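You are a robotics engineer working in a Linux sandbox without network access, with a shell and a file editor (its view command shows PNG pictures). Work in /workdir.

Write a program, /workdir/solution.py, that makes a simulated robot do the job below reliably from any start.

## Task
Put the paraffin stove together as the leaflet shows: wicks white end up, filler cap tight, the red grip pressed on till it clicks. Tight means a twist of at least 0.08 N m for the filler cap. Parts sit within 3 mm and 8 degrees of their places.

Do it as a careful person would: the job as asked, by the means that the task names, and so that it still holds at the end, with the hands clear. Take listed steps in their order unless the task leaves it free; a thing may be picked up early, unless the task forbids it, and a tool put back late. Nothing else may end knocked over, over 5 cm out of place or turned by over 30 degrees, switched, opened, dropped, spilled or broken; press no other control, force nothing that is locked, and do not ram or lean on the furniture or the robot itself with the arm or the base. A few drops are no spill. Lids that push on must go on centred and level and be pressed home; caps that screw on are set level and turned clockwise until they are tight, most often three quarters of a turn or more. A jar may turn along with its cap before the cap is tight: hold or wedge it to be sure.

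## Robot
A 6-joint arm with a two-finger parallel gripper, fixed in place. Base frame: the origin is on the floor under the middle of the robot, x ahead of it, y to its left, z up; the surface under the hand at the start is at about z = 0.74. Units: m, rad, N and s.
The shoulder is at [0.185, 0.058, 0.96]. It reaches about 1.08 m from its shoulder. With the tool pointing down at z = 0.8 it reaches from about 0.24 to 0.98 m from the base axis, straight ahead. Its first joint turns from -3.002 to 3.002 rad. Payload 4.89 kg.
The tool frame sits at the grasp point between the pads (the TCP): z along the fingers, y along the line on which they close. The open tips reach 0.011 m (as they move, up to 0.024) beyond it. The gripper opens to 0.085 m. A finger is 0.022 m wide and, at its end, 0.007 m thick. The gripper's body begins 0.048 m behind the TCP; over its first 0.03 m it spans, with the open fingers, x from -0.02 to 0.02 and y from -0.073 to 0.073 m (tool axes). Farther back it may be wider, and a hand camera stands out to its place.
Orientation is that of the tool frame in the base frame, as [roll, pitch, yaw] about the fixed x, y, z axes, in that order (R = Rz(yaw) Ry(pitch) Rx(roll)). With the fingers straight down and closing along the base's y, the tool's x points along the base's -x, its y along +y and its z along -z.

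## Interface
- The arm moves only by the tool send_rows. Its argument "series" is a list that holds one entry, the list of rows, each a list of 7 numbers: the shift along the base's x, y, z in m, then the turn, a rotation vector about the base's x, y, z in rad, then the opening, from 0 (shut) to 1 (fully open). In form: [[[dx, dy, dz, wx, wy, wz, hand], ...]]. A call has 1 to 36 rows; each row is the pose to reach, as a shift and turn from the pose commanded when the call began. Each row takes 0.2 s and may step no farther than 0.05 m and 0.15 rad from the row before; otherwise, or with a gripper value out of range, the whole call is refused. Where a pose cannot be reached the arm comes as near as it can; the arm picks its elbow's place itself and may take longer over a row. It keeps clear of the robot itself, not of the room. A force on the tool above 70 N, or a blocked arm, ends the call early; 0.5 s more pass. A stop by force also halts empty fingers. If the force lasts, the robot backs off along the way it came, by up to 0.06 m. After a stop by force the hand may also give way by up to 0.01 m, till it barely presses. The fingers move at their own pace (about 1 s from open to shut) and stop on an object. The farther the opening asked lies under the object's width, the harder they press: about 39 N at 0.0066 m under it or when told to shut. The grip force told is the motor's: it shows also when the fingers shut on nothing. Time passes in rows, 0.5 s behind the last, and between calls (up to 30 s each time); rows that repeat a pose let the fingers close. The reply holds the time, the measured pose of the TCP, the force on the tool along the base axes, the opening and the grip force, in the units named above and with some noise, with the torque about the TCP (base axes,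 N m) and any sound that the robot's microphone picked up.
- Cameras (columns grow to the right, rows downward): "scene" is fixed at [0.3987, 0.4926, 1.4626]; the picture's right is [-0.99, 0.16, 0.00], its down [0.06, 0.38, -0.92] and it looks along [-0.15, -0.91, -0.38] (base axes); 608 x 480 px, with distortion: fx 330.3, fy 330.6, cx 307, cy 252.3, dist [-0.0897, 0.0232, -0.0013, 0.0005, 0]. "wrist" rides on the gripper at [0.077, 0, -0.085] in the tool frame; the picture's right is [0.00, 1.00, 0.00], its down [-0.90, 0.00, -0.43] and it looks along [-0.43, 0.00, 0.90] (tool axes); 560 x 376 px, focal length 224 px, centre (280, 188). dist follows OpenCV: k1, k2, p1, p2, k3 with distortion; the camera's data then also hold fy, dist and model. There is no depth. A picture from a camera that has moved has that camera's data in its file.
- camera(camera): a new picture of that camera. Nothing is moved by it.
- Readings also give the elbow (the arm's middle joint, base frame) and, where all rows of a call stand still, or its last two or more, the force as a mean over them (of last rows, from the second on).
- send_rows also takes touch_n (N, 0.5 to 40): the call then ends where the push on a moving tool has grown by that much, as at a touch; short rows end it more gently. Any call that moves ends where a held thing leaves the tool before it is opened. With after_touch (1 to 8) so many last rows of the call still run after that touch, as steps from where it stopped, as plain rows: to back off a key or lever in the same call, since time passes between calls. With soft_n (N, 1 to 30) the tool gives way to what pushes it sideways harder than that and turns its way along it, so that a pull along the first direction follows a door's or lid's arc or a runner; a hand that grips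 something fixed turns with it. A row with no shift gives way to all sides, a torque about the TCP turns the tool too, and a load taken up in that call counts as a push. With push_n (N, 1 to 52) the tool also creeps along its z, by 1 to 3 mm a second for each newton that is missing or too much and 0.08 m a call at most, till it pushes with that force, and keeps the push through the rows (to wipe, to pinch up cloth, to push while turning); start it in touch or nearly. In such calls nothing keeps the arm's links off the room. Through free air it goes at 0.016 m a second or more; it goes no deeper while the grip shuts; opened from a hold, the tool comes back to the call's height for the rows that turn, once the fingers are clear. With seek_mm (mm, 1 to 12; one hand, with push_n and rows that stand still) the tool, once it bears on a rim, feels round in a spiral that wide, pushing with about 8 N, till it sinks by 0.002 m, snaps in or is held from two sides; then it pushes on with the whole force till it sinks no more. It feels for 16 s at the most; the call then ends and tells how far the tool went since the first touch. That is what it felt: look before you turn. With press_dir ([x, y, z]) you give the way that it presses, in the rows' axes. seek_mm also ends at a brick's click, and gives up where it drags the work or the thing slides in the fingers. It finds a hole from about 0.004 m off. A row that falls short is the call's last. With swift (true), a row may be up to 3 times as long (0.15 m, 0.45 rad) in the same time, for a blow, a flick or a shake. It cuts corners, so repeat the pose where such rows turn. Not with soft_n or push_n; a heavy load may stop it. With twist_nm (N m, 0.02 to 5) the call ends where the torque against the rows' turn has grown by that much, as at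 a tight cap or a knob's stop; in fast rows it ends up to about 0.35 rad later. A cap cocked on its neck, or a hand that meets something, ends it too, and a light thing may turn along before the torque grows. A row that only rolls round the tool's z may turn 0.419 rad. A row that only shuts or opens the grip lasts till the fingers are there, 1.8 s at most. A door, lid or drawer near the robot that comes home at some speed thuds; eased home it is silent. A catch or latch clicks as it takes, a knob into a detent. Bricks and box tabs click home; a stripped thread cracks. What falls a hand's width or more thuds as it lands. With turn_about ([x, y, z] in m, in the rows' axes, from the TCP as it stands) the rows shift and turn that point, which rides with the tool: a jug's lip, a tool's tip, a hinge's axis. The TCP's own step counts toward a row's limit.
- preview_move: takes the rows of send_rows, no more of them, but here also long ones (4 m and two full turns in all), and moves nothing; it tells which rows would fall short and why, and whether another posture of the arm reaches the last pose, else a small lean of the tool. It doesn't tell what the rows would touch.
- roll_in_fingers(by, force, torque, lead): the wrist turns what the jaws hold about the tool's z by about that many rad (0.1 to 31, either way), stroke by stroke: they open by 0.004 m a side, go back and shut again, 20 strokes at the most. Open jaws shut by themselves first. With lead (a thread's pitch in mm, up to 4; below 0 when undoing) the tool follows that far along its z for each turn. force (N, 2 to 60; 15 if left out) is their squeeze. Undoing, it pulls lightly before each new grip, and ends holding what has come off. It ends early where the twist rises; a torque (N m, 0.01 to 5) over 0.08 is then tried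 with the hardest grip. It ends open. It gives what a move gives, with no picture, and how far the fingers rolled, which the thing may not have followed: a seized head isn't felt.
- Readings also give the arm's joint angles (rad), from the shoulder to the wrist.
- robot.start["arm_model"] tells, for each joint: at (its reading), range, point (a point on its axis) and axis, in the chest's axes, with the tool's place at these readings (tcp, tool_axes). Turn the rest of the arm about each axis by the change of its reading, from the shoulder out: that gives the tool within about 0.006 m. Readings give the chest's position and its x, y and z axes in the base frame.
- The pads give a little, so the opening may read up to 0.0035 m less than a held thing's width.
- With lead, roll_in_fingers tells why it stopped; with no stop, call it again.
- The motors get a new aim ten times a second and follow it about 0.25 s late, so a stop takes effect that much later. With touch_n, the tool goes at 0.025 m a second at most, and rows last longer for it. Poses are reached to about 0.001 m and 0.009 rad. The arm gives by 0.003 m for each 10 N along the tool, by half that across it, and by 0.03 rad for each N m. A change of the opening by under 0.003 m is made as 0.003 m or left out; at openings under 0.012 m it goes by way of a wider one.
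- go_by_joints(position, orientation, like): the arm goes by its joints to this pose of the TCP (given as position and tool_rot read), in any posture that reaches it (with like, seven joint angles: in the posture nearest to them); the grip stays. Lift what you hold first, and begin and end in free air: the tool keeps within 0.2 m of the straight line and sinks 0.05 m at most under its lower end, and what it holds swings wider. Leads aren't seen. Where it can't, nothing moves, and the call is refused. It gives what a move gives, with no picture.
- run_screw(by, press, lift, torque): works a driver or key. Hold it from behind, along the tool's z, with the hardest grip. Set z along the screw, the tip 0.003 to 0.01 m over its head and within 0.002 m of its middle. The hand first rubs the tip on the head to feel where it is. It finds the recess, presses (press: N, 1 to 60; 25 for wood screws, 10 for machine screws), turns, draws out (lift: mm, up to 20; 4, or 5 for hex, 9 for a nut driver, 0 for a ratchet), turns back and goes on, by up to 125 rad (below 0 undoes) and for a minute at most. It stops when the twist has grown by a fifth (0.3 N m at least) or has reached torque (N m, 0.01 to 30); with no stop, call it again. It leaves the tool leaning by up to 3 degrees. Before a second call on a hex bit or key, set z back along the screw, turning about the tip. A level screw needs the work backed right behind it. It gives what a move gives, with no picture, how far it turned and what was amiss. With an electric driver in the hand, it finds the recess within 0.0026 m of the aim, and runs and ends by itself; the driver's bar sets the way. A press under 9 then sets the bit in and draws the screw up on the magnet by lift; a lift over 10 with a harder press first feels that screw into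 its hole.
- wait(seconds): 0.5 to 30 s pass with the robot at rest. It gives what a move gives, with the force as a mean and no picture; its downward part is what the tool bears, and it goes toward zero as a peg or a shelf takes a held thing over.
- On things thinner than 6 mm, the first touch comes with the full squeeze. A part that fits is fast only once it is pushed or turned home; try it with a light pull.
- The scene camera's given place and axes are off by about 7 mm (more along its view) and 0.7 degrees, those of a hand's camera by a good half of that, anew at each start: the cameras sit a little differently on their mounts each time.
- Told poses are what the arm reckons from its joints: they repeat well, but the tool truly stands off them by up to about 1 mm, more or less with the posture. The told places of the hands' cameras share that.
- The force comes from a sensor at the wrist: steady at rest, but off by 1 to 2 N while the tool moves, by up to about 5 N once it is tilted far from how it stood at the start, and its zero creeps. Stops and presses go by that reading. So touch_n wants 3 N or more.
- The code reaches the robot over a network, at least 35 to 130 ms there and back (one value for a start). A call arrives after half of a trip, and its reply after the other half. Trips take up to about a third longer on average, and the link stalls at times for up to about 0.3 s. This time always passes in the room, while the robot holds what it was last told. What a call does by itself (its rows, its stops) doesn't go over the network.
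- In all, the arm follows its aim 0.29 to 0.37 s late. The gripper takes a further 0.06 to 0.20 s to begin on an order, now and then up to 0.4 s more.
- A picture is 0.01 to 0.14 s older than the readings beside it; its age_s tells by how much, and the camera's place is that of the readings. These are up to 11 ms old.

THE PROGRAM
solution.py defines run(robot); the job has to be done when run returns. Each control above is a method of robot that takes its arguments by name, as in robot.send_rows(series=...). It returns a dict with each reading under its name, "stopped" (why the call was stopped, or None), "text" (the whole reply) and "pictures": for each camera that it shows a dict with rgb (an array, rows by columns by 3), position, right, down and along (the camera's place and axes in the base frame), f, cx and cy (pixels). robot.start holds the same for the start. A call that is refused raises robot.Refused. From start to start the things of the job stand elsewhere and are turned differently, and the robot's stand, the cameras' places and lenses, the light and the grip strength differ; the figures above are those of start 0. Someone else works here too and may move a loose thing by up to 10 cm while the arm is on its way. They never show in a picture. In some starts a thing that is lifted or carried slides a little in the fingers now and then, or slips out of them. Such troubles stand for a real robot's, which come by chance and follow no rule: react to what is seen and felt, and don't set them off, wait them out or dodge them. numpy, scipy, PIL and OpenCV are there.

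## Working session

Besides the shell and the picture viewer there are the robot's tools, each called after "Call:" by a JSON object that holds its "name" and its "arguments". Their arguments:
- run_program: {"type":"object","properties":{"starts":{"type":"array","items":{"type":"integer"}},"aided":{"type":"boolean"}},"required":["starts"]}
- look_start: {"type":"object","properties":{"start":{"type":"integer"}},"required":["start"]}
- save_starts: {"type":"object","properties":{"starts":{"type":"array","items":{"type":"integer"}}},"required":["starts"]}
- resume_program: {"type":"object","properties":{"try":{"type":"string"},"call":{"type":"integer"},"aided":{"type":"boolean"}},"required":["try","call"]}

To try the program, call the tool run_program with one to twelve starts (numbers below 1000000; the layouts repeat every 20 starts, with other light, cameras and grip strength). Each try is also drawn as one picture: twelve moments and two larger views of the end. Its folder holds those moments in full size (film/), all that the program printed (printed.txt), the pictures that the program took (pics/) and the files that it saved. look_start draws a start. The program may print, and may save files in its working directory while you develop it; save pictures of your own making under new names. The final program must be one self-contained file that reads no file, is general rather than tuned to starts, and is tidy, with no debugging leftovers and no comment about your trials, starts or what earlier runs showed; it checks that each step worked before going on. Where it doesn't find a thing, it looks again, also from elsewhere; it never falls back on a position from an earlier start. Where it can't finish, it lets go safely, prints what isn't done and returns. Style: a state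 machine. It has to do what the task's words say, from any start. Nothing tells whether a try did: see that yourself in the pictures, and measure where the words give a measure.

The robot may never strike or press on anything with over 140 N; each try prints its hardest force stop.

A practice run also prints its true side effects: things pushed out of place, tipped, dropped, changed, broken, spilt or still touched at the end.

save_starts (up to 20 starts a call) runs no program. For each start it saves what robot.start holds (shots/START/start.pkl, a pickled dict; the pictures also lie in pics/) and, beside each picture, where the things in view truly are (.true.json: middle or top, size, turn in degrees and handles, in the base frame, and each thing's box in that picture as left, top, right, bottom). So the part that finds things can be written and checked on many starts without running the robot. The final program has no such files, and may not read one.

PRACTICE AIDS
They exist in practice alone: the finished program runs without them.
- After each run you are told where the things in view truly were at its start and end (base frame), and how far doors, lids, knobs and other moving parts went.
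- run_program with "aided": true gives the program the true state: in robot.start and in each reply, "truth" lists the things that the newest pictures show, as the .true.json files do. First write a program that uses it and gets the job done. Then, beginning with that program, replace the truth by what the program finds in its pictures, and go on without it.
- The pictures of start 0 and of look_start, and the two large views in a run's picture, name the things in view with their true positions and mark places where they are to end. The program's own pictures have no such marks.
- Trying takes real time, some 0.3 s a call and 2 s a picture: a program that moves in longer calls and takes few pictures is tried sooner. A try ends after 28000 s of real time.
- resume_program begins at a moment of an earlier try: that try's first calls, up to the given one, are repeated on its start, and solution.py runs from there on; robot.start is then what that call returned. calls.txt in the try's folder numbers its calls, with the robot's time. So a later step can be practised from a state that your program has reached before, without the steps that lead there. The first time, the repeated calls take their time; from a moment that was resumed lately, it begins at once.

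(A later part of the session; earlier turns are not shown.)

```bash
cd /workdir && cat src/g_job.py
```

```text
# ---------------------------------------------------------------- the job

PROBES = np.vstack([np.zeros(3), 0.0016 * radial(np.arange(6) * TAU / 6), 0.003 * radial(np.arange(8) * TAU / 8)])
LOOSE = (HEAT_SHIELD, LARGE, SMALL, POT_RING, FLAME_SPREADER, FILLER_CAP, LEVER_GRIP)


class Job:
    """The state machine: each state is a method that does one step and returns the next state."""

    def __init__(self, robot):
        self.robot = robot
        self.arm = Arm(robot)
        self.bench = Bench()
        self.planner = Planner(self.bench, self.arm.reach)
        self.error = np.zeros(6)  # of the wrist camera's mounting
        self.table = None  # the table's colour
        self.overviews = []  # pictures that show much of the table
        self.part = self.plan = None  # the part in work and the way to take it
        self.hold = None  # its pose in the tool frame, while it is held
        self.spin = self.target = None  # how it is to be turned in its seat, and the pose that it is brought to
        self.clues, self.areas = [], []  # where to look for it, closely and widely
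        self.hunt_views = []
        self.restart, self.setbacks = self.find_stove, 0

    def run(self):
        state = self.find_stove
        while state:
            try:
                state = state()
            except Exception as trouble:
                print(f"{state.__name__}: {trouble}")
                state = self.report if state == self.give_up else self.recover

    # ---- moving and looking

    def headroom(self, tool, obstacles):
        """How far a tool pose has to be raised for the hand, and what it holds, to pass over everything."""
        balls = hand_balls(max(self.arm.gap, self.arm.opening))
        if self.hold:
            balls = np.vstack([balls, np.insert(self.hold(self.part.kind.shape.cloud), 3, 0, 1)])
        points, radii = tool(balls[:, :3]), balls[:, 3:]
        obstacles = obstacles[flat(obstacles[:, :3] - tool.p) < 0.45]
        over = flat(points[:, None] - obstacles[:, :3]) < radii + obstacles[:, 3]
        ground = np.where(over, obstacles[:, 2], 0).max(1, initial=self.bench.level if self.bench.stove else TABLE + 0.23)
        return max((ground + 0.03 + radii[:, 0] - points[:, 2]).max(), 0)

    def raised(self, tool):
        return tool.shifted(UP * self.headroom(tool, self.bench.obstacles(self.part if self.hold else None, 0)))

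    def travel(self, goal):
        """Go to a pose over all that stands about; a part is carried no higher than it has to be."""
        arm, obstacles = self.arm, self.bench.obstacles(self.part if self.hold else None, 0.1)
        way = [arm.aim, *arm.line(arm.aim, goal, 0.03)]
        heights = np.array([pose.p[2] + self.headroom(pose, obstacles) for pose in way])
        if not self.hold and flat(goal.p - arm.aim.p) > 0.1:
            heights = np.maximum(heights, TABLE + 0.15)
        heights = np.minimum(np.maximum.accumulate(heights), np.maximum.accumulate(heights[::-1])[::-1])
        heights = (heights - 0.02 * abs(np.subtract.outer(*[np.arange(len(way))] * 2))).max(1)
        way = [Pose(at_height(pose.p, z), pose.R) for pose, z in zip(way, heights)]
        arm.go(way[0], *way, way[-1], goal)

    def look(self):
        picture, tool = self.robot.camera(camera="wrist")["pictures"]["wrist"], self.arm.pose
        return View(dict(picture, position=tool(CAMERA)), self.error, tool, self.arm.gap)

    def look_from(self, ahead, left, height=0.33, spin=0.0):
        """A picture from above a place given from the stove's middle, as seen from its lever."""
        stove, self.arm.opening = self.bench.stove, 0.0
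        tool = Pose(stove([-ahead, -left, height]), hand_down(stove.yaw + np.pi + spin))
        self.travel(self.arm.reach.drawn_in(self.raised(tool)))
        return self.look()

    def look_round(self, pose):
        """Close pictures from four sides of the part in work, taken to be at this pose."""
        part, arm, views = self.part, self.arm, []
        middle, distance = pose(part.kind.shape.middle), 0.13 + part.kind.size
        part.pose, arm.opening = pose, 0.0
        for ahead, left, spin in ((-0.4, 0.6, 0), (0.1, 0, 0), (-0.4, -0.6, 0), (-0.1, 0.55, 1.6)):
            heading = arm.reach.azimuth(middle) + spin
            camera = Pose(middle + yawed(heading) @ [ahead, left, 1] * distance, hand_down(heading))
            self.travel(arm.reach.drawn_in(self.raised(camera @ Pose(-CAMERA))))
            views.append(self.look())
        part.pose = None
        return views

    def search(self, kind, views, centre=None, span=0.7):
        centre = at_height(self.bench.stove.p if centre is None else centre, self.bench.level)
        return search(kind, views, self.table, centre, span, self.bench.things(self.part))

    def confirm(self, part, pose, views, slack, support):
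        """The part's fit near a pose, or None if the pictures don't show it there."""
        others = self.bench.things(part)
        fit = Fit(part.kind.shape, pose, views, slack, others)
        colour = colour_match(part.kind, fit.pose, views, self.table, others)
        return fit if fit.support > support and colour > 0.3 else None

    def follow_stove(self, views):
        """Take up any shift of the stove, with all that is seated on it."""
        bench, shape = self.bench, self.bench.assembly()
        others = [(part.kind.shape, part.pose) for part in bench.parts
                  if part.pose and not part.seated and part is not self.part]
        if self.hold:
            others.append((self.part.kind.shape, views[0].tool @ self.hold))
        still = Fit(shape, bench.stove, views, [0.0003, 0.0003, 0, 0, 0, 0.001], others, spans=(2, 1.5))
        starts = [bench.stove]
        if still.support < 0.6:
            starts += [pose for view in views for pose in likely_spots(TANK, view, self.table, bench.stove.p, 0.15)]
        fit = max((Fit(shape, start, views, [0.006, 0.006, 0, 0, 0, 0.05], others, spans=(8, 6, 4, 3, 2, 1.5))
                   for start in starts), key=lambda fit: fit.support)
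        if fit.support > max(still.support + 0.08, 0.6):
            bench.move_stove(fit.pose)

    def review(self, views):
        """Count every seated part that these pictures should show, and don't, as lost."""
        for part in self.bench.parts:
            if part.seated and part.pose:
                fit = Fit(part.kind.shape, part.pose, views, SEATED, self.bench.things(part))
                if fit.count > 60 and fit.support < 0.35:
                    print(f"the {part.kind.name} doesn't show in its place")
                    part.seated, part.pose = False, None

    # ---- getting one's bearings

    def find_stove(self):
        arm, scene = self.arm, View(self.robot.camera(camera="scene")["pictures"]["scene"])
        sweep = [arm.reach.root + 0.6 * radial(arm.reach.azimuth(arm.aim.p) + a) for a in (0, 0.7, -0.7, 1.4, -1.4)]
        arm.opening = 0.0
        for spot in green_spots(scene, TABLE + 0.045) + sweep:
            azimuth = arm.reach.azimuth(spot)
            above = at_height(spot - 0.06 * radial(azimuth), TABLE + 0.33)
            self.travel(arm.reach.drawn_in(Pose(above, hand_down(azimuth))))
            view = self.look()
            self.table = view.table_colour()
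            fit = search(TANK, [view], self.table, at_height(arm.aim.p, TABLE), 0.45, height_slack=0.01)
            if fit:
                self.bench.stove, self.overviews = Pose(at_height(fit.pose.p, TABLE), fit.pose.R), [view]
                return self.calibrate
        raise Trouble("the stove is nowhere to be seen")

    def calibrate(self):
        """Learn how the camera sits on the hand, from the stove as seen from several sides and as felt."""
        arm, bench = self.arm, self.bench
        rolls = [self.look_from(0, 0, 0.19, spin) for spin in (-1.9, 1.9, 0)]
        arm.go(Pose(bench.stove([0, 0, BOSS + 0.042]), arm.aim.R))
        if not arm.feel(-UP * 0.035, 3, 0.002):
            raise Trouble("the stove's boss wasn't felt")
        bench.stove.p[2] = arm.pose.p[2] - tip_reach(0) - BOSS
        arm.shift(UP * 0.13, 0.03)
        self.overviews += [self.look_from(-0.08, 0.33), self.look_from(-0.08, -0.35)]
        fit, error = fit_camera(STOVE, bench.stove, self.overviews + rolls)
        if fit.support < 0.6:
            raise Trouble("the pictures of the stove don't agree")
        bench.stove, self.error = fit.pose, error
        for view in self.overviews + rolls:
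            view.correct(self.error)
        bench.leaflet = find_leaflet(bench.stove, self.overviews + rolls, self.table)
        return self.survey

    def survey(self):
        for kind in (WICK_STAND, POST_STAND):
            fit = self.search(kind, self.overviews)
            if fit:
                self.bench.set_rack(kind, fit.pose)
        for kind in LOOSE:
            fit = self.search(kind, self.overviews)
            next(part for part in self.bench.parts if part.kind is kind).pose = fit and fit.pose
        self.restart = self.choose
        return self.choose

    def choose(self):
        self.part = next((part for part in self.bench.parts if not part.seated), None)
        if self.part is None:
            return self.finish
        self.part.turns += 1
        if self.part.turns > 9:
            return self.give_up
        return self.approach if self.part.pose else self.find_part

    # ---- finding a part

    def find_part(self):
        """Look from several places for a part, or its rack, standing on the table."""
        part = self.part
        if part.stand not in self.bench.racks and not part.fastened:
            for ahead, left in ((-0.17, -0.15), (-0.17, 0.2), (-0.1, -0.45), (0.1, -0.35), (0.1, 0.3), (0.1, 0)):
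                fit = self.search(part.stand or part.kind, [self.look_from(ahead, left)])
                if fit and part.stand:
                    self.bench.set_rack(part.stand, fit.pose)
                elif fit:
                    part.pose = fit.pose
                if fit:
                    return self.choose
        return self.lose(self.bench.stove.p, self.bench.seat(part))

    def lose(self, place, *clues):
        """Begin to look for the part in work: closely at the clues, then widely, beginning round `place`."""
        self.part.pose = self.hold = None
        self.clues, self.hunt_views = list(clues), []
        self.areas = [self.bench.stove.inv()(place), *np.array([[0, -0.35, 0], [0, 0.35, 0], [0, 0, 0]])]
        return self.inspect

    def hunt(self):
        """Look over the next stretch of the table for the part, however it may lie."""
        part, bench = self.part, self.bench
        if not self.areas:
            print(f"the {part.kind.name} is nowhere to be seen")
            return self.give_up
        x, y, _ = self.areas.pop(0)
        top = max(pose(shape.cloud)[:, 2].max() for shape, pose in bench.things() if shape is not LEAFLET)
        height = max(0.25, top - bench.level + min(part.kind.shape.height, 0.08) + 0.06)
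        self.arm.go(Pose(at_height(self.arm.aim.p, max(self.arm.aim.p[2], bench.level + height)), self.arm.aim.R))
        views = [self.look_from(min(ahead - x, 0.1), left - y, height, spin) for ahead, left, spin in
                 ((-0.03, 0, 0), (0, 0.16, 0), (0, -0.16, 0), (0.13, 0, 1.6), (-0.15, 0, -1.6))]
        self.hunt_views, self.overviews = views, self.overviews + views
        self.follow_stove(views)
        fits = search_fallen(part.kind, views, self.table, bench.stove([x, y, 0]), 0.35, bench.things(), bench.nests(part))
        self.clues = [fit.pose for fit in fits[:3] if fit.merit > 0.3 * fits[0].merit]
        return self.inspect

    def inspect(self):
        """Look closely at the next clue, and go on with the part if it is there."""
        if not self.clues:
            return self.hunt
        part, bench, kind, clue = self.part, self.bench, self.part.kind, self.clues.pop(0)
        views = self.look_round(clue)
        self.follow_stove(views)
        fit = bench.in_seat(part, clue) and self.confirm(part, bench.seat(part), views, SEATED, 0.7)
        if not fit:
            centre = at_height(clue(kind.shape.middle), bench.level)
            fits = search_fallen(kind, views, self.table, centre, kind.size + 0.07, bench.things(), bench.nests(part),
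                                 [clue], 0.55)
            if not fits or fits[0].support < 0.6 or fits[0].merit < 10:
                return self.inspect
            fit = fits[0]
        part.pose = settled(kind, fit.pose, bench.level)
        if bench.in_seat(part, part.pose):
            if kind is LEVER_GRIP and not part.fastened:
                return self.press
            part.seated = part.fastened or kind is not FILLER_CAP
        self.review(self.hunt_views + views)
        return self.choose

    # ---- taking a part

    def approach(self):
        part, arm, kind = self.part, self.arm, self.part.kind
        self.plan = plan = self.planner.picking(part, part.pose)
        if not plan:
            raise Trouble(f"there is no way to get at the {kind.name}")
        arm.opening = plan.family.open
        self.travel(plan.approach(kind)[0])
        if plan.family.usual:
            view = self.look()
            slack = [0.001, 0.001, 0, 0, 0, 0] if part.stand else [0.003, 0.003, 0, 0, 0, 0.03 * bool(kind.period)]
            fit = self.confirm(part, plan.pose, [view], slack, 0.4)
            if not fit:
                print(f"the {kind.name} is not where it was")
                fit = None if part.stand else self.search(kind, [view], plan.pose.p, 0.15)
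                if not fit:
                    return self.lose(plan.pose.p, plan.pose)
                part.pose = fit.pose
                return self.choose
            plan.pose = fit.pose
        part.pose = plan.pose
        return self.take

    def take(self):
        part, arm, plan, kind = self.part, self.arm, self.plan, self.part.kind
        _, near, pick = plan.approach(kind)
        part.failed_picks.append(pick)
        if arm.feel(near.p - arm.pose.p, 6, 0.005):
            raise Trouble(f"the hand met something on the way to the {kind.name}")
        arm.bring(np.zeros(3), near.p, 0.001)
        if arm.feel(pick.p - arm.pose.p, 5):
            if np.linalg.norm(pick.p - arm.pose.p) > 0.0035:
                raise Trouble(f"the fingers met something on the way to the {kind.name}")
            arm.shift(UP * 0.0004)
        arm.set_gap(0)
        if abs(arm.gap - plan.family.width) > 0.003 or arm.gap < 0.001:
            raise Trouble(f"the fingers shut to {arm.gap:.4f} m, which is not the {kind.name}")
        part.failed_picks.pop()
        off = arm.pose.inv() @ pick
        self.hold = Pose(off.p * [1, 0, 1], pitched(np.arcsin(off.R[0, 2]))) @ plan.grasp.inv()
        return self.lift

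    def check_hold(self):
        if self.dropped():
            raise Trouble(f"the {self.part.kind.name} has left the fingers")

    def dropped(self):
        return self.arm.lost or self.arm.opening > 0 or self.arm.gap < max(self.plan.family.width - 0.008, 0.001)

    def lift(self):
        part = self.part
        if self.arm.shift(UP * (0.04 if part.stand else 0.015), 0.008):
            self.check_hold()
            raise Trouble(f"the {part.kind.name} didn't come up freely")
        return self.carry if self.plan.direct else self.set_aside

    def carry(self):
        self.target = self.planner.seat_for(self.part, self.plan)
        self.spin = self.bench.seat(self.part).inv() @ self.target
        self.travel(self.raised(self.target @ self.hold.inv()))
        return self.aim

    def set_aside(self):
        """Put the part down on the table, as nearly upright as this hold allows, to take it anew."""
        part, arm = self.part, self.arm
        place = self.planner.place_for(part, self.plan, self.overviews, self.table)
        self.travel((place @ self.hold.inv()).shifted(UP * 0.03))
        arm.feel(-UP * 0.036, 4)
        self.check_hold()
        place = arm.pose @ self.hold
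        arm.set_gap(self.plan.family.open)
        part.pose, self.hold = place, None
        self.back_off()
        return self.lose(place.p, place)

    def back_off(self):
        """Draw the open fingers away from the part, the way that they came."""
        if not self.plan.family.usual:
            self.arm.shift(-0.04 * self.arm.aim.axis)
        self.arm.shift(UP * 0.04)

    # ---- seating it

    def sight(self):
        """See how the part lies in the fingers and where its seat is, and set the one over the other."""
        part, arm, bench, kind = self.part, self.arm, self.bench, self.part.kind
        view, tool = self.look(), arm.pose
        self.check_hold()
        fit = fit_held(kind, tool @ self.hold, view, bench.things(part), 0 if self.plan.family.usual else 0.001)
        if fit.support > 0.4:
            self.hold = tool.inv() @ fit.pose
        self.target = self.stove_in(view) @ part.seat @ self.spin
        held = tool @ self.hold
        spin = np.cross(held.axis, UP) + UP * wrap(self.target.yaw - held.yaw) * bool(kind.period)
        if np.linalg.norm(spin) > (0.008 if kind is STOVE_POST and not self.plan.family.usual else 0.02):
            axes = turn(spin) @ arm.aim.R
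            arm.go(Pose(at_height(self.target.p, held.p[2]) - axes @ self.hold.p, axes))
        arm.bring(self.hold.p, self.target.p)

    def stove_in(self, view):
        """The stove's pose as a picture from beside the held part shows it."""
        for again in (False, True):
            if again:
                self.follow_stove([view])
            others = self.bench.things(self.part)[1:] + [(self.part.kind.shape, view.tool @ self.hold)]
            fit = Fit(STOVE, self.bench.stove, [view], [0.0007, 0.0007, 0, 0, 0, 0.002], others, spans=(3, 2, 1.5))
            if fit.support > 0.45:
                return fit.pose
        return self.bench.stove

    def above_seat(self):
        return self.arm.pose(self.hold.p)[2] - self.target.p[2]

    def aim(self):
        kind = self.part.kind
        self.sight()
        drop = self.above_seat() - kind.entry - 0.007
        if drop > 0.025:
            if self.arm.feel(-UP * drop, 5):
                self.check_hold()
                self.arm.shift(UP * 0.008)
            self.sight()
        return self.insert

    def insert(self):
        """Lower the part into its seat; where it lands on the rim, look again and feel round."""
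        arm, kind = self.arm, self.part.kind
        arm.sounds.clear()
        for probe in PROBES:
            if probe.any():
                arm.bring(self.hold.p, self.target.p + probe, 0.0004)
            arm.feel(-UP * (self.above_seat() + 0.006), kind.push, 0.003)
            self.check_hold()
            if self.above_seat() < max(0.003, 0.5 * kind.entry):
                return self.tighten if kind is FILLER_CAP else self.release
            slid = min(max(self.above_seat() - kind.entry - 0.001, 0), 0.02)
            self.hold = self.hold.shifted(-slid * UP @ arm.pose.R)
            arm.shift(UP * max(kind.entry + 0.003 - self.above_seat(), 0.003))
            if not probe.any():
                self.sight()
        raise Trouble(f"the {kind.name} doesn't go into its seat")

    def roll(self, **options):
        """Roll the cap in the fingers; how far it went."""
        arm = self.arm
        arm.note(self.robot.roll_in_fingers(force=30, **options))
        arm.aim, arm.opening = arm.pose, arm.gap
        return abs(float(arm.reading["text"].split("fingers rolled:")[1].split()[0]))

    def tighten(self):
        arm, rolled = self.arm, 0.0
        for _ in range(4):
            rolled += self.roll(by=8, torque=0.15, lead=2)
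            if "rose to the torque" in arm.reading["text"]:
                self.part.fastened = rolled > 3
                break
        if self.part.fastened:
            return self.release
        self.roll(by=-min(rolled + 2, 16), lead=-2)
        arm.set_gap(0)
        raise Trouble("the filler cap doesn't run down and get tight")

    def release(self):
        part, arm = self.part, self.arm
        if arm.opening == 0:
            arm.set_gap(self.plan.family.width + EASE)
        self.hold, part.pose = None, self.target
        top = self.target.p[2] + part.kind.shape.height
        arm.shift(UP * (top + 0.02 - arm.pose(hand_balls(arm.gap)[:, :3])[:, 2].min()), 0.008)
        return self.press if part.kind is LEVER_GRIP else self.check

    def press(self):
        """Press the grip with the shut fingertips until it has clicked."""
        arm, part = self.arm, self.part

        def clicked():
            return any(word in sound for sound in arm.sounds for word in ("snap", "click"))

        if not clicked():
            top = part.pose([0, 0, part.kind.shape.height + tip_reach(0)])
            arm.opening = 0.0
            self.travel(Pose(top + UP * 0.03, hand_down(arm.reach.azimuth(top))))
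            arm.set_gap(0)
            for force in (25, 40):
                if not clicked():
                    arm.feel(-UP * (arm.pose.p[2] - top[2] + 0.02), force, 0.002)
            if not clicked():
                arm.send([arm.aim] * 15, push_n=52)
                arm.aim = arm.pose
            arm.shift(UP * 0.03)
        part.fastened = clicked()
        if not part.fastened:
            raise Trouble("the red grip didn't click")
        return self.check

    def check(self):
        part = self.part
        fit = self.confirm(part, part.pose, [self.look()], SEATED, 0.55)
        if not fit or not self.bench.in_seat(part, fit.pose):
            return self.lose(part.pose.p, part.pose)
        part.seated = True
        return self.choose

    # ---- setbacks and the end

    def recover(self):
        """After a step that failed: get the hand clear, and go back to a state that can go on from here."""
        arm, part = self.arm, self.part
        self.setbacks += 1
        if self.setbacks > 20:
            return self.give_up
        if not part:
            arm.shift(UP * max(TABLE + 0.3 - arm.aim.p[2], 0), 0.03)
            return self.restart
        if self.hold and not self.dropped():
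            arm.shift(UP * 0.03)
            return self.set_aside
        if self.hold:
            self.hold = None
            arm.shift(UP * 0.03, 0.015)
            return self.lose((part.pose.p + arm.pose.p) / 2)
        if not part.pose:
            arm.shift(UP * 0.03)
            return self.inspect
        if self.plan and arm.opening == 0 and arm.gap > 0.001:
            arm.set_gap(max(self.plan.family.open, arm.gap + EASE))
        if self.plan:
            self.back_off()
        return self.lose(part.pose.p, part.pose)

    def finish(self):
        views = [self.look_from(-0.1, left, 0.29) for left in (0.1, -0.1)]
        self.follow_stove(views)
        self.review(views)
        return self.report if all(part.seated for part in self.bench.parts) else self.choose

    def give_up(self):
        """Set down what is held and take the hand clear."""
        arm = self.arm
        if self.hold and not self.dropped():
            arm.feel(-UP * max(arm.pose.p[2] - self.bench.level, 0), 4)
            arm.set_gap(self.plan.family.open)
            self.hold = None
            self.back_off()
        arm.go(Pose(at_height(arm.aim.p, max(arm.aim.p[2], TABLE + 0.3)), arm.aim.R))
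        return self.report

    def report(self):
        left = [part.kind.name for part in self.bench.parts if not part.seated]
        print("Not in place: " + ", ".join(left) if left else "The stove is put together.")
        return None


def run(robot):
    Job(robot).run()
```

```bash
cd /workdir && cat src/a_head.py src/b_arm.py src/f_bench.py
```

```text
"""Assemble the paraffin stove in the leaflet's order, guided by the wrist camera and by touch."""
from functools import lru_cache

import cv2
import numpy as np
from scipy.ndimage import binary_dilation
from scipy.spatial.transform import Rotation

UP = np.array([0.0, 0.0, 1.0])
TAU = 2 * np.pi
TABLE = 0.74


class Trouble(Exception):
    """A step did not go as planned; the text says what was seen or felt."""


# ---------------------------------------------------------------- geometry

def unit(v):
    return v / np.maximum(np.linalg.norm(v, axis=-1, keepdims=True), 1e-12)


def wrap(angle, period=TAU):
    return (angle + period / 2) % period - period / 2


def turn(vector):
    return Rotation.from_rotvec(vector).as_matrix()


def yawed(angle):
    return turn(np.multiply.outer(angle, UP))


def pitched(angle):
    return turn(np.multiply.outer(angle, [0, 1, 0]))


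def radial(angle):
    angle = np.asarray(angle, float)
    return np.stack([np.cos(angle), np.sin(angle), np.zeros_like(angle)], -1)


def bearing(v):
    return np.arctan2(v[..., 1], v[..., 0])


def flat(v):
    return np.hypot(v[..., 0], v[..., 1])


def at_height(p, z):
    return np.array([p[0], p[1], z])


def hand_down(heading, lean=0.0):
    """Tool axes with the fingers down (leaning ahead by `lean`) and the camera facing `heading`."""
    return yawed(heading) @ pitched(-lean) @ np.diag([-1.0, 1.0, -1.0])


class Pose:
    """A rigid frame, or a stack of them: origin p and axes R (as columns)."""

    def __init__(self, p=(0, 0, 0), R=np.eye(3)):
        self.R = np.array(R, float)
        self.p = np.array(p, float) + np.zeros(self.R.shape[:-1])

    def __matmul__(self, other):
        return Pose(self.p + (self.R @ other.p[..., None])[..., 0], self.R @ other.R)

    def __call__(self, points):
        origin = self.p[:, None] if self.p.ndim > 1 else self.p
        return np.asarray(points, float) @ self.R.swapaxes(-1, -2) + origin

    def __getitem__(self, index):
        return Pose(self.p[index], self.R[index])

    def inv(self):
        return Pose(-(self.p[..., None, :] @ self.R)[..., 0, :], self.R.swapaxes(-1, -2))

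    def times(self, other):
        """Every pose of this stack followed by every pose of the other, as one stack."""
        both = self[:, None] @ other
        return Pose(both.p.reshape(-1, 3), both.R.reshape(-1, 3, 3))

    def shifted(self, offset):
        return Pose(self.p + offset, self.R)

    @property
    def axis(self):
        return self.R[..., 2]

    @property
    def yaw(self):
        return bearing(self.R[..., 0])

    @property
    def tilt(self):
        return np.arccos(np.clip(self.R[..., 2, 2], -1, 1))


# ---------------------------------------------------------------- the arm

FULL_GAP = 0.085
EASE = 0.008  # how much wider than a part the fingers open to let it go
CAMERA = np.array([0.077, 0, -0.085])


def tip_reach(gap):
    """How far the fingertips stand beyond the TCP; they swing on a parallel linkage."""
    return float(np.sqrt(0.05714 ** 2 - (gap / 2 - 0.0049) ** 2) - 0.0328)


def hand_balls(gap):
    """The hand as balls in the tool frame: rows of x, y, z, radius."""
    tip, half = tip_reach(gap), gap / 2
    balls = [(0, 0, -0.088, 0.04), (0, 0, -0.13, 0.045), (0, 0, -0.18, 0.045), (0, 0, -0.24, 0.06),
             (0.088, 0, -0.1, 0.026), (0.06, 0, -0.12, 0.02), (-0.055, 0, -0.11, 0.026)]
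    for side in (-1, 1):
        balls += [(x, side * (half + 0.0035), tip - z, 0.0035)
                  for x in (-0.008, 0, 0.008) for z in (0.0035, 0.013, 0.023, 0.034)]
        balls += [(x, side * (half + y), tip, 0) for x in (-0.011, 0.011) for y in (0, 0.007)]
        balls += [(x, side * (half + 0.008), tip - z, 0.006) for x in (-0.004, 0.004) for z in (0.02, 0.03)]
        balls += [(0, side * (half + 0.012), tip - 0.047, 0.016), (0, side * (0.04 + 0.18 * gap), -0.06, 0.02)]
    return np.array(balls)


class Reach:
    """What the arm can reach, from the link lengths in the robot's own model."""

    def __init__(self, start):
        model = start["arm_model"]
        points = np.array(model["point"]) + start["chest position"]
        tcp = np.array(model["tcp"]) + start["chest position"]
        along, hinge = np.array(model["tool_axes"][2]), np.array(model["axis"][1])

        def span(a, b):
            return np.linalg.norm(np.cross(b - a, hinge))

        self.hand = (tcp - points[5]) @ along
        wrist = tcp - self.hand * along
        self.root = at_height(points[0], points[1][2])
        self.side = (wrist - self.root) @ hinge
        self.link = span(points[4], wrist)
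        self.length = span(points[1], points[3]) + span(points[3], points[4])

    def azimuth(self, p):
        return bearing(p - self.root)

    def wrist(self, pose):
        """Where the forearm ends, the axis that it hinges on, and the way from there to the hand."""
        centre = pose.p - self.hand * pose.axis
        out = centre - self.root
        hinge = radial(bearing(out) - np.arcsin(np.clip(self.side / (flat(out) + 1e-6), -1, 1)) + np.pi / 2)
        link = unit(np.cross(pose.axis, hinge))
        return centre - self.side * hinge - self.link * link, hinge, link

    def spare(self, pose):
        """How much further the two long links could stretch at this tool pose."""
        return self.length - np.linalg.norm(self.wrist(pose)[0] - self.root, axis=-1)

    def strain(self, poses):
        """A cost for each tool pose: for turning and slanting the hand, and infinite out of reach."""
        end, _, link = self.wrist(poses)
        heading, slant = self.heading(poses) - self.azimuth(poses.p), np.pi - poses.tilt
        fine = ((abs(heading) < 2.3) & (slant < 1.08) & ((link * poses.R[..., 0]).sum(-1) < 0.92)
                & (self.spare(poses) > 0.008) & (flat(end - self.root) > 0.2))
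        return np.where(fine, 0.3 * heading ** 2 + 1.5 * slant ** 2, np.inf)

    def leaned(self, pose):
        """The pose, leaning outward about the TCP no more than it takes to reach it."""
        hinge = radial(self.azimuth(pose.p) - np.pi / 2)
        for lean in np.arange(0, 0.7, 0.01):
            tried = Pose(pose.p, turn(hinge * lean) @ pose.R)
            if self.spare(tried) > 0.008:
                return tried
        return self.drawn_in(tried)

    def drawn_in(self, pose):
        """The pose, moved toward the robot no more than it takes to reach it."""
        inward = -radial(self.azimuth(pose.p))
        for back in np.arange(0, 0.6, 0.005):
            tried = pose.shifted(inward * back)
            if self.spare(tried) > 0.008:
                break
        return tried

    def heading(self, pose):
        """The way the camera faces, counted so that it never passes the wrist's stop."""
        azimuth = self.azimuth(pose.p)
        return azimuth + wrap(bearing(pose.R[..., 1]) - np.pi / 2 - azimuth)


class Arm:
    """Moves the tool, keeping track of the pose last commanded."""

    def __init__(self, robot):
        self.robot = robot
        self.reach = Reach(robot.start)
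        self.reading = robot.start
        self.aim = self.pose
        self.opening = self.gap
        self.sounds = []
        self.lost = False

    @property
    def pose(self):
        return Pose(self.reading["position"], Rotation.from_euler("xyz", self.reading["tool_rot"]).as_matrix())

    @property
    def gap(self):
        return float(np.clip(self.reading["finger_gap"], 0, FULL_GAP))

    @property
    def force(self):
        return np.array(self.reading.get("mean force", self.reading["contact_force"]), float)

    def note(self, reading):
        self.reading = reading
        self.sounds += [line[6:].strip() for line in reading["text"].splitlines() if line.startswith("heard:")]
        self.lost = self.lost or "left the tool" in (reading["stopped"] or "")

    def send(self, poses, **options):
        """Run the poses as rows; tell whether something stopped the arm on the way."""
        while poses:
            rows = []
            for pose in poses[:36]:
                spin = Rotation.from_matrix(pose.R @ self.aim.R.T).as_rotvec()
                if np.linalg.norm(spin) > 2.9:
                    break
                rows.append([*map(float, pose.p - self.aim.p), *map(float, spin), self.opening / FULL_GAP])
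            self.note(self.robot.send_rows(series=[rows], **options))
            self.aim, poses = poses[len(rows) - 1], poses[len(rows):]
            if self.reading["stopped"] or "commanded pose" in self.reading["text"]:
                self.aim = self.pose
                return True
        return False

    def line(self, start, goal, step, spin=0.12):
        """Poses along a straight line, with the hand turning the way that the wrist allows."""
        first, last = self.reach.heading(start), self.reach.heading(goal)
        base = yawed(-first) @ start.R
        tilt = Rotation.from_matrix(yawed(-last) @ goal.R @ base.T).as_rotvec()
        count = int(np.ceil(max(np.linalg.norm(goal.p - start.p) / step,
                                (abs(last - first) + np.linalg.norm(tilt)) / spin, 1)))
        return [Pose(start.p + (goal.p - start.p) * s, yawed(first + (last - first) * s) @ turn(tilt * s) @ base)
                for s in np.arange(1, count + 1) / count]

    def go(self, *goals, step=0.035):
        """Move through free air by way of these poses, and come to rest."""
        poses, last = [], self.aim
        for corner in goals:
            for pose in self.line(last, corner, step):
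                pose = pose if self.reach.spare(pose) > 0.003 else self.reach.leaned(pose)
                poses += self.line(poses[-1] if poses else self.aim, pose, 0.048, 0.145)
            last = corner
        if self.send(poses + poses[-1:]):
            raise Trouble(self.reading["stopped"] or "the arm fell short")
        if np.linalg.norm(self.pose.p - self.aim.p) > 0.004 and np.linalg.norm(self.force) < 6:
            self.aim = self.pose
            raise Trouble("the arm is not where it was sent")

    def shift(self, offset, step=0.01):
        """Move by an offset without turning; tell whether the arm was stopped."""
        poses = self.line(self.aim, self.aim.shifted(offset), step)
        return self.send(poses + poses[-1:])

    def feel(self, offset, force, step=0.004):
        """Move by an offset until the push has grown by `force`; tell whether it did."""
        return self.send(self.line(self.aim, self.aim.shifted(offset), step), touch_n=force)

    def bring(self, point, target, tolerance=0.0005, tries=3):
        """Shift sideways until a point of the tool frame stands over the target."""
        for _ in range(tries):
            error = at_height(target - self.pose(point), 0)
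            if flat(error) < tolerance:
                return
            self.shift(error * (1 if flat(error) > 0.0015 else 0.7))

    def set_gap(self, gap):
        self.opening = float(np.clip(gap, 0, FULL_GAP))
        self.send([self.aim])
        self.lost = False


# ---------------------------------------------------------------- what stands where

class Part:
    """One part of the stove: where it belongs (in the stove's frame) and where it was last seen."""

    def __init__(self, kind, seat, stand=None, hole=None):
        self.kind, self.seat, self.stand, self.hole = kind, Pose(seat), stand, hole
        self.pose = None
        self.seated = self.fastened = False
        self.failed_picks = []
        self.turns = 0


class Bench:
    """The stove, the leaflet, the racks and the parts, the parts in the leaflet's order."""

    def __init__(self):
        self.stove = self.leaflet = None
        self.racks = {}
        self.parts = [
            Part(FILLER_CAP, NECK + UP * 0.057), Part(LEVER_GRIP, PIN + UP * LEVER_TOP),
            *[Part(STOVE_WICK, tube + UP * 0.055, WICK_STAND, hole) for tube, hole in zip(TUBES, WICK_HOLES)],
            Part(SMALL, UP * PLATE), Part(FLAME_SPREADER, UP * 0.159), Part(LARGE, UP * PLATE),
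            Part(HEAT_SHIELD, UP * PLATE),
            *[Part(STOVE_POST, socket + UP * 0.055, POST_STAND, hole) for socket, hole in zip(SOCKETS, POST_HOLES)],
            Part(POT_RING, UP * 0.195)]

    @property
    def level(self):
        return self.stove.p[2]

    def seat(self, part):
        return self.stove @ part.seat

    def in_seat(self, part, pose):
        pose = pose @ part.kind.shape.flip if part.kind.tube and pose.tilt > np.pi / 2 else pose
        return np.linalg.norm(pose.p - self.seat(part).p) < (0.008 if part.fastened else 0.003) and pose.tilt < 0.12

    def things(self, but=None):
        """Everything known to stand about, as (shape, pose) pairs, the stove first."""
        things = [(shape, pose) for shape, pose in ((STOVE, self.stove), (LEAFLET, self.leaflet)) if pose]
        things += [(kind.shape, pose) for kind, pose in self.racks.items()]
        return things + [(p.kind.shape, p.pose) for p in self.parts if p.pose and p is not but]

    def set_rack(self, kind, pose):
        self.racks[kind] = pose
        for part in self.parts:
            if part.stand is kind:
                part.pose = Pose(pose(part.hole))

    def nests(self, part):
        """The poses in its seat and in the free holes of its rack."""
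        holes = [self.racks[p.stand](p.hole) for p in self.parts if p.kind is part.kind and p.stand in self.racks]
        return [self.seat(part)] + [Pose(hole) for hole in holes
                                    if all(flat(p.pose.p - hole) > 0.01 for p in self.parts if p.pose and p is not part)]

    def assembly(self):
        """The stove with all that is seated on it, as one shape."""
        edges, walls, bulk = [STOVE.edges], [], list(STOVE.drums)
        for part in self.parts:
            if part.seated and part.pose and not part.kind.period:
                shape, (x, y, z) = part.kind.shape, part.seat.p
                edges.append(shape.edges + np.pad(part.seat.p, (0, 9)))
                walls += list(shape.walls + [x, y, 0, 0, z, z])
                bulk += list(shape.drums[len(shape.walls):] + [x, y, 0, 0, z, z])
        return Shape(edges, walls, bulk)

    def move_stove(self, pose):
        for part in self.parts:
            if part.seated and part.pose:
                part.pose = pose @ self.stove.inv() @ part.pose
        self.stove = pose

    def obstacles(self, but, doubt):
        """Points on the things, each with the distance to keep from it; `doubt` more from the loose parts."""
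        loose = [part.pose for part in self.parts if not part.seated and not part.stand]
        return np.vstack([np.zeros((0, 4))] + [
            np.insert(pose(shape.cloud), 3, 0.028 + doubt * (pose in loose), 1) for shape, pose in self.things(but)])


# ---------------------------------------------------------------- choosing how to hold a part

PAD_POINTS = [(0, 0.009, 1), (0, 0.0035, 1.5), *[(side * x, z, cost) for side in (-1, 1) for x, z, cost in
                                                 ((0.005, 0.006, 1.3), (0.005, 0.003, 1.8), (0.008, 0.003, 2.3))]]
FROM_ABOVE = [(0, up) for up in (0, 0.015, 0.03, 0.05, 0.08)]
ALONG_FINGERS = [(0, 0), (0.013, 0), (0.026, 0), (0.04, 0), (0, 0.03), (0.04, 0.03), (0.04, 0.07)]


class Grasps:
    """Ways to hold a kind across one width: tool poses in its frame, and their costs.

    A row gives the height on the part, the lean against its axis, the point of the pads, and the cost.
    The `usual` grasps suit a part that stands upright and are reached from above.
    """

    def __init__(self, kind, width, rows, usual=False):
        self.width, self.usual, self.open = width, usual, min(width + kind.play, FULL_GAP)
        self.ways = FROM_ABOVE if usual else ALONG_FINGERS
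        self.seats = usual or kind.rod or (width == kind.width and kind is not FILLER_CAP)
        rows = [(*row, side) for row in rows for side in ((-1, 1) if kind.out else (1,))]
        height, lean, x, z, self.costs, side = np.array(rows).T
        axes = hand_down(np.pi * (side < 0) * bool(kind.period), lean)
        pinch = kind.out * radial(0 * side if kind.period else side * np.pi / 2) + UP * height[:, None]
        self.poses = Pose(pinch, axes) @ Pose(np.stack([-x, 0 * x, z - tip_reach(width)], 1))
        if not usual:
            clear = self.room(kind, width, 0) > -0.0015
            for back in (0, 0.013, 0.026):
                clear &= self.room(kind, self.open, back) > 0.002
            self.poses, self.costs = self.poses[clear], self.costs[clear]

    def room(self, kind, gap, back):
        balls = hand_balls(gap)
        return (gaps(self.poses(balls[:, :3] - UP * back), -np.inf, [(kind.shape, Pose())]) - balls[:, 3]).min(1)


@lru_cache(maxsize=None)
def grasp_families(kind, usual):
    if usual:
        leans = (0,) if kind is FILLER_CAP else (0, 0.12, 0.24, 0.36, 0.5)
        return [Grasps(kind, kind.width, [(kind.tips + 0.009 * np.cos(lean) + 0.011 * np.sin(lean), lean, 0, 0.009,
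                                           4 * lean) for lean in leans], True)]
    sag = 20 * (kind is STOVE_POST)
    return [Grasps(kind, width, [(height, lean, x, z, cost + sag * abs(height - kind.size))
                                 for height, across in kind.holds if across == width
                                 for lean in np.radians(np.arange(-170, 181, 10)) for x, z, cost in PAD_POINTS])
            for width in sorted({across for _, across in kind.holds})]


def spins(kind):
    return Pose(R=yawed(np.arange(0, TAU - 0.01, kind.period or TAU / 24)))


def equals(kind, pose):
    """The poses that look the same as this one; of a round part, some have their y level."""
    if not kind.period:
        pose = Pose(pose.p, yawed(bearing(pose.axis)) @ pitched(pose.tilt))
    ends = [pose, pose @ kind.shape.flip] if kind.tube else [pose]
    return Pose([end.p for end in ends], [end.R for end in ends]).times(spins(kind))


def attitudes(kind):
    """The poses in which a part may be put down, with its middle over the origin, and their costs."""
    if kind.rod:
        tilts = {90: 3, 0: 0} if kind is STOVE_WICK else {90: 3}
    elif kind.size > kind.shape.height:
        tilts = {0: 0, 20: 1, 40: 3, 60: 6} if kind is not FILLER_CAP else {0: 0, 90: 6, 180: 12}
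    else:
        tilts = {0: 0, 90: 6, 180: 12}
    poses = Pose(R=pitched(np.radians(list(tilts)))).times(spins(kind))
    offsets = -poses(kind.shape.middle[None])[:, 0]
    offsets[:, 2] = -poses(kind.shape.cloud)[..., 2].min(1)
    return poses.shifted(offsets), np.repeat(list(tilts.values()), len(offsets) // len(tilts))


class Plan:
    """A way to take a part that lies at `pose`: `grasp` is the tool's pose in the part's frame."""

    def __init__(self, cost, pose, family, grasp, direct):
        self.cost, self.pose, self.family, self.grasp, self.direct = cost, pose, family, grasp, direct

    def approach(self, kind):
        """The tool's poses on the way to the part: hovering, close by, and round it."""
        pick = self.pose @ self.grasp
        if self.family.usual:
            near = pick.shifted(UP * (kind.shape.height - kind.tips + 0.008))
            return near.shifted(UP * 0.017), near, pick
        near = pick.shifted(-0.04 * pick.axis)
        return near.shifted(UP * 0.03), near, pick


class Planner:
    """Chooses grasps and places at which the hand has room and the arm reaches."""

    DETOUR = 14  # the cost of putting a part down to take it anew

    def __init__(self, bench, reach):
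        self.bench, self.reach = bench, reach

    def costs(self, tools, gap, ways, part, squeeze=0.002, sink=0.0):
        """The cost of each tool pose, reached by `ways` (back along the fingers, up).

        The hand may seem to reach into things by `squeeze` and into the table by `sink`, at a price.
        """
        costs, balls, level = self.reach.strain(tools), hand_balls(gap), self.bench.level
        floor = (tools.p[:, 2:] + tools.R[:, 2] @ balls[:, :3].T - balls[:, 3] * 1.1).min(1) - level
        costs += np.where(floor > 0.0005 - sink, 500 * np.maximum(0.0015 - floor, 0), np.inf)
        room, things = np.full(len(costs), 0.01), self.bench.things(part)
        radii = np.append(balls[:, 3], [0.06] * 3)
        for back, up in ways:
            live = np.flatnonzero(np.isfinite(costs) & (room > -squeeze))
            moved = tools[live].shifted(UP * up - back * tools.axis[live])
            end, hinge, _ = self.reach.wrist(moved)
            links = end[:, None] + hinge[:, None] * self.reach.side * np.array([[0], [0.5], [1]])
            clear = gaps(np.hstack([moved(balls[:, :3]), links]), -np.inf, things) - radii
            room[live] = np.minimum(room[live], np.minimum(clear.min(1), end[:, 2] - 0.07 - level))
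            short = np.maximum(0.006 - self.reach.spare(moved), 0)
            costs[live] += short * (1000 if up < 0.04 else 30)
        return np.where(room > -squeeze, costs + 200 * (0.01 - room) + 1000 * np.maximum(0.002 - room, 0), np.inf)

    def seating(self, part, family, grasps):
        """The seat's equal poses, and their costs (rows) for each of the grasps (columns)."""
        kind = part.kind
        seats = self.bench.seat(part) @ spins(kind)
        short = 0.3 * kind.entry * (kind.rod and not family.usual)
        tools = seats.shifted(UP * short).times(grasps)
        rise = 0.16 if kind is STOVE_POST else 0.12 if kind.tube else 0.08
        costs = self.costs(tools, family.width + EASE, FROM_ABOVE[:-1] + [(0, rise)], part,
                           0.008 if family.usual else 0.001)
        return seats, costs.reshape(len(seats.p), -1)

    def seat_for(self, part, plan):
        """The best of the seat's equal poses, with its mouth in the camera's sight if that can be."""
        seats, costs = self.seating(part, plan.family, plan.grasp[None])
        above = UP * (part.kind.entry + 0.008)
        for k in np.flatnonzero(np.isfinite(costs[:, 0]) & (not part.kind.out)):
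            eye, mouth = (seats[k] @ plan.grasp)(CAMERA) + above, seats[k](above[None])
            costs[k] += 0.6 * any(shape.hides(pose.inv()(eye), pose.inv()(mouth))[0]
                                  for shape, pose in self.bench.things(part))
        return seats[costs.argmin()]

    @staticmethod
    def laying(kind, family, grasps):
        """The attitudes for putting a part down on an open table, and their costs (rows) for each grasp."""
        poses, costs = attitudes(kind)
        tools, balls = poses.times(grasps), hand_balls(family.open)
        floor = (tools.p[:, 2:] + tools.R[:, 2] @ balls[:, :3].T - balls[:, 3] * 1.1).min(1)
        slant = np.pi - tools.tilt
        extra = np.where((floor > -0.002) & (slant < 1.06), 1.5 * slant ** 2 + 500 * np.maximum(0.001 - floor, 0), np.inf)
        return poses, costs[:, None] + extra.reshape(len(costs), -1)

    def open_spots(self, part, near, views, table):
        """Places on the table that are bare and roomy, with their costs, the best first."""
        spots = self.bench.stove(np.mgrid[-0.14:0.17:0.02, -0.42:0.43:0.02, :1].reshape(3, -1).T)
        points, size = self.bench.obstacles(part, 0), part.kind.size
        room = np.array([flat(points[:, :3] - spot).min() for spot in spots]) - size
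        bare = bare_table(spots[:, None] + np.vstack([hoop(size, 0), hoop(size + 0.04, 0, 0)]), views, table)
        costs = 80 * np.maximum(0.06 - room, 0) + 100 * (room < 0.005) + 15 * (1 - bare.mean(1)) + 5 * flat(spots - near)
        for _ in range(5):
            k = costs.argmin()
            yield spots[k], costs[k]
            costs[flat(spots - spots[k]) < 0.07] = np.inf

    def place_for(self, part, plan, views, table):
        """A pose on the table in which the held part can be put down, and from which it can be taken well."""
        poses, costs = self.laying(part.kind, plan.family, plan.grasp[None])
        best, options = np.argsort(costs[:, 0])[:6], []
        for spot, rank in self.open_spots(part, plan.pose.p, views, table):
            for quarter in np.arange(4) * TAU / 4:
                places = Pose(spot, yawed(quarter + np.array([0, 0.5, 1]))).times(poses[best])
                totals = (self.costs(places @ plan.grasp, plan.family.open, ALONG_FINGERS, part, 0, 0.003)
                          + np.tile(costs[best, 0], 3) + rank)
                options.append((totals.min(), places[totals.argmin()]))
        options = sorted((option for option in options if option[0] < 100), key=lambda option: option[0])[:10]
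        if not options:
            raise Trouble(f"there is no place to put the {part.kind.name} down")
        sequels = [self.picking(part, place) for _, place in options]
        return options[np.argmin([cost + (sequel.cost if sequel else 50)
                                  for (cost, _), sequel in zip(options, sequels)])][1]

    def plans(self, part, poses, family, squeeze):
        """The cheapest plans of a family: to seat the part at once, and to put it down first."""
        tools = poses.times(family.poses)
        costs = self.costs(tools, family.open, family.ways, part, squeeze)
        for pick in part.failed_picks:
            costs += 4 * (np.linalg.norm(tools.p - pick.p, axis=1) < 0.01) * ((tools.R * pick.R).sum((1, 2)) > 2.85)
        costs = costs.reshape(len(poses.p), -1) + family.costs
        live = np.flatnonzero(np.isfinite(costs.min(0)))
        if len(live):
            grasps = family.poses[live]
            endings = [(False, self.DETOUR + self.laying(part.kind, family, grasps)[1].min(0))]
            if family.seats:
                endings.append((True, self.seating(part, family, grasps)[1].min(0)))
            for direct, ending in endings:
                totals = costs[:, live].min(0) + ending
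                k = totals.argmin()
                yield Plan(totals[k], poses[costs[:, live[k]].argmin()], family, grasps[k], direct)

    def picking(self, part, pose):
        """The cheapest plan for a part at this pose, or None."""
        poses, plans = equals(part.kind, pose), []
        for usual, squeeze, enough in ((True, 0.008, 8), (False, 0.001, np.inf), (False, 0.005, np.inf)):
            if poses.tilt.min() < 0.1 or not usual:
                plans += [plan for family in grasp_families(part.kind, usual)
                          for plan in self.plans(part, poses, family, squeeze) if plan.cost < np.inf]
            if any(plan.cost < enough for plan in plans):
                break
        return min(plans, key=lambda plan: plan.cost, default=None)
```

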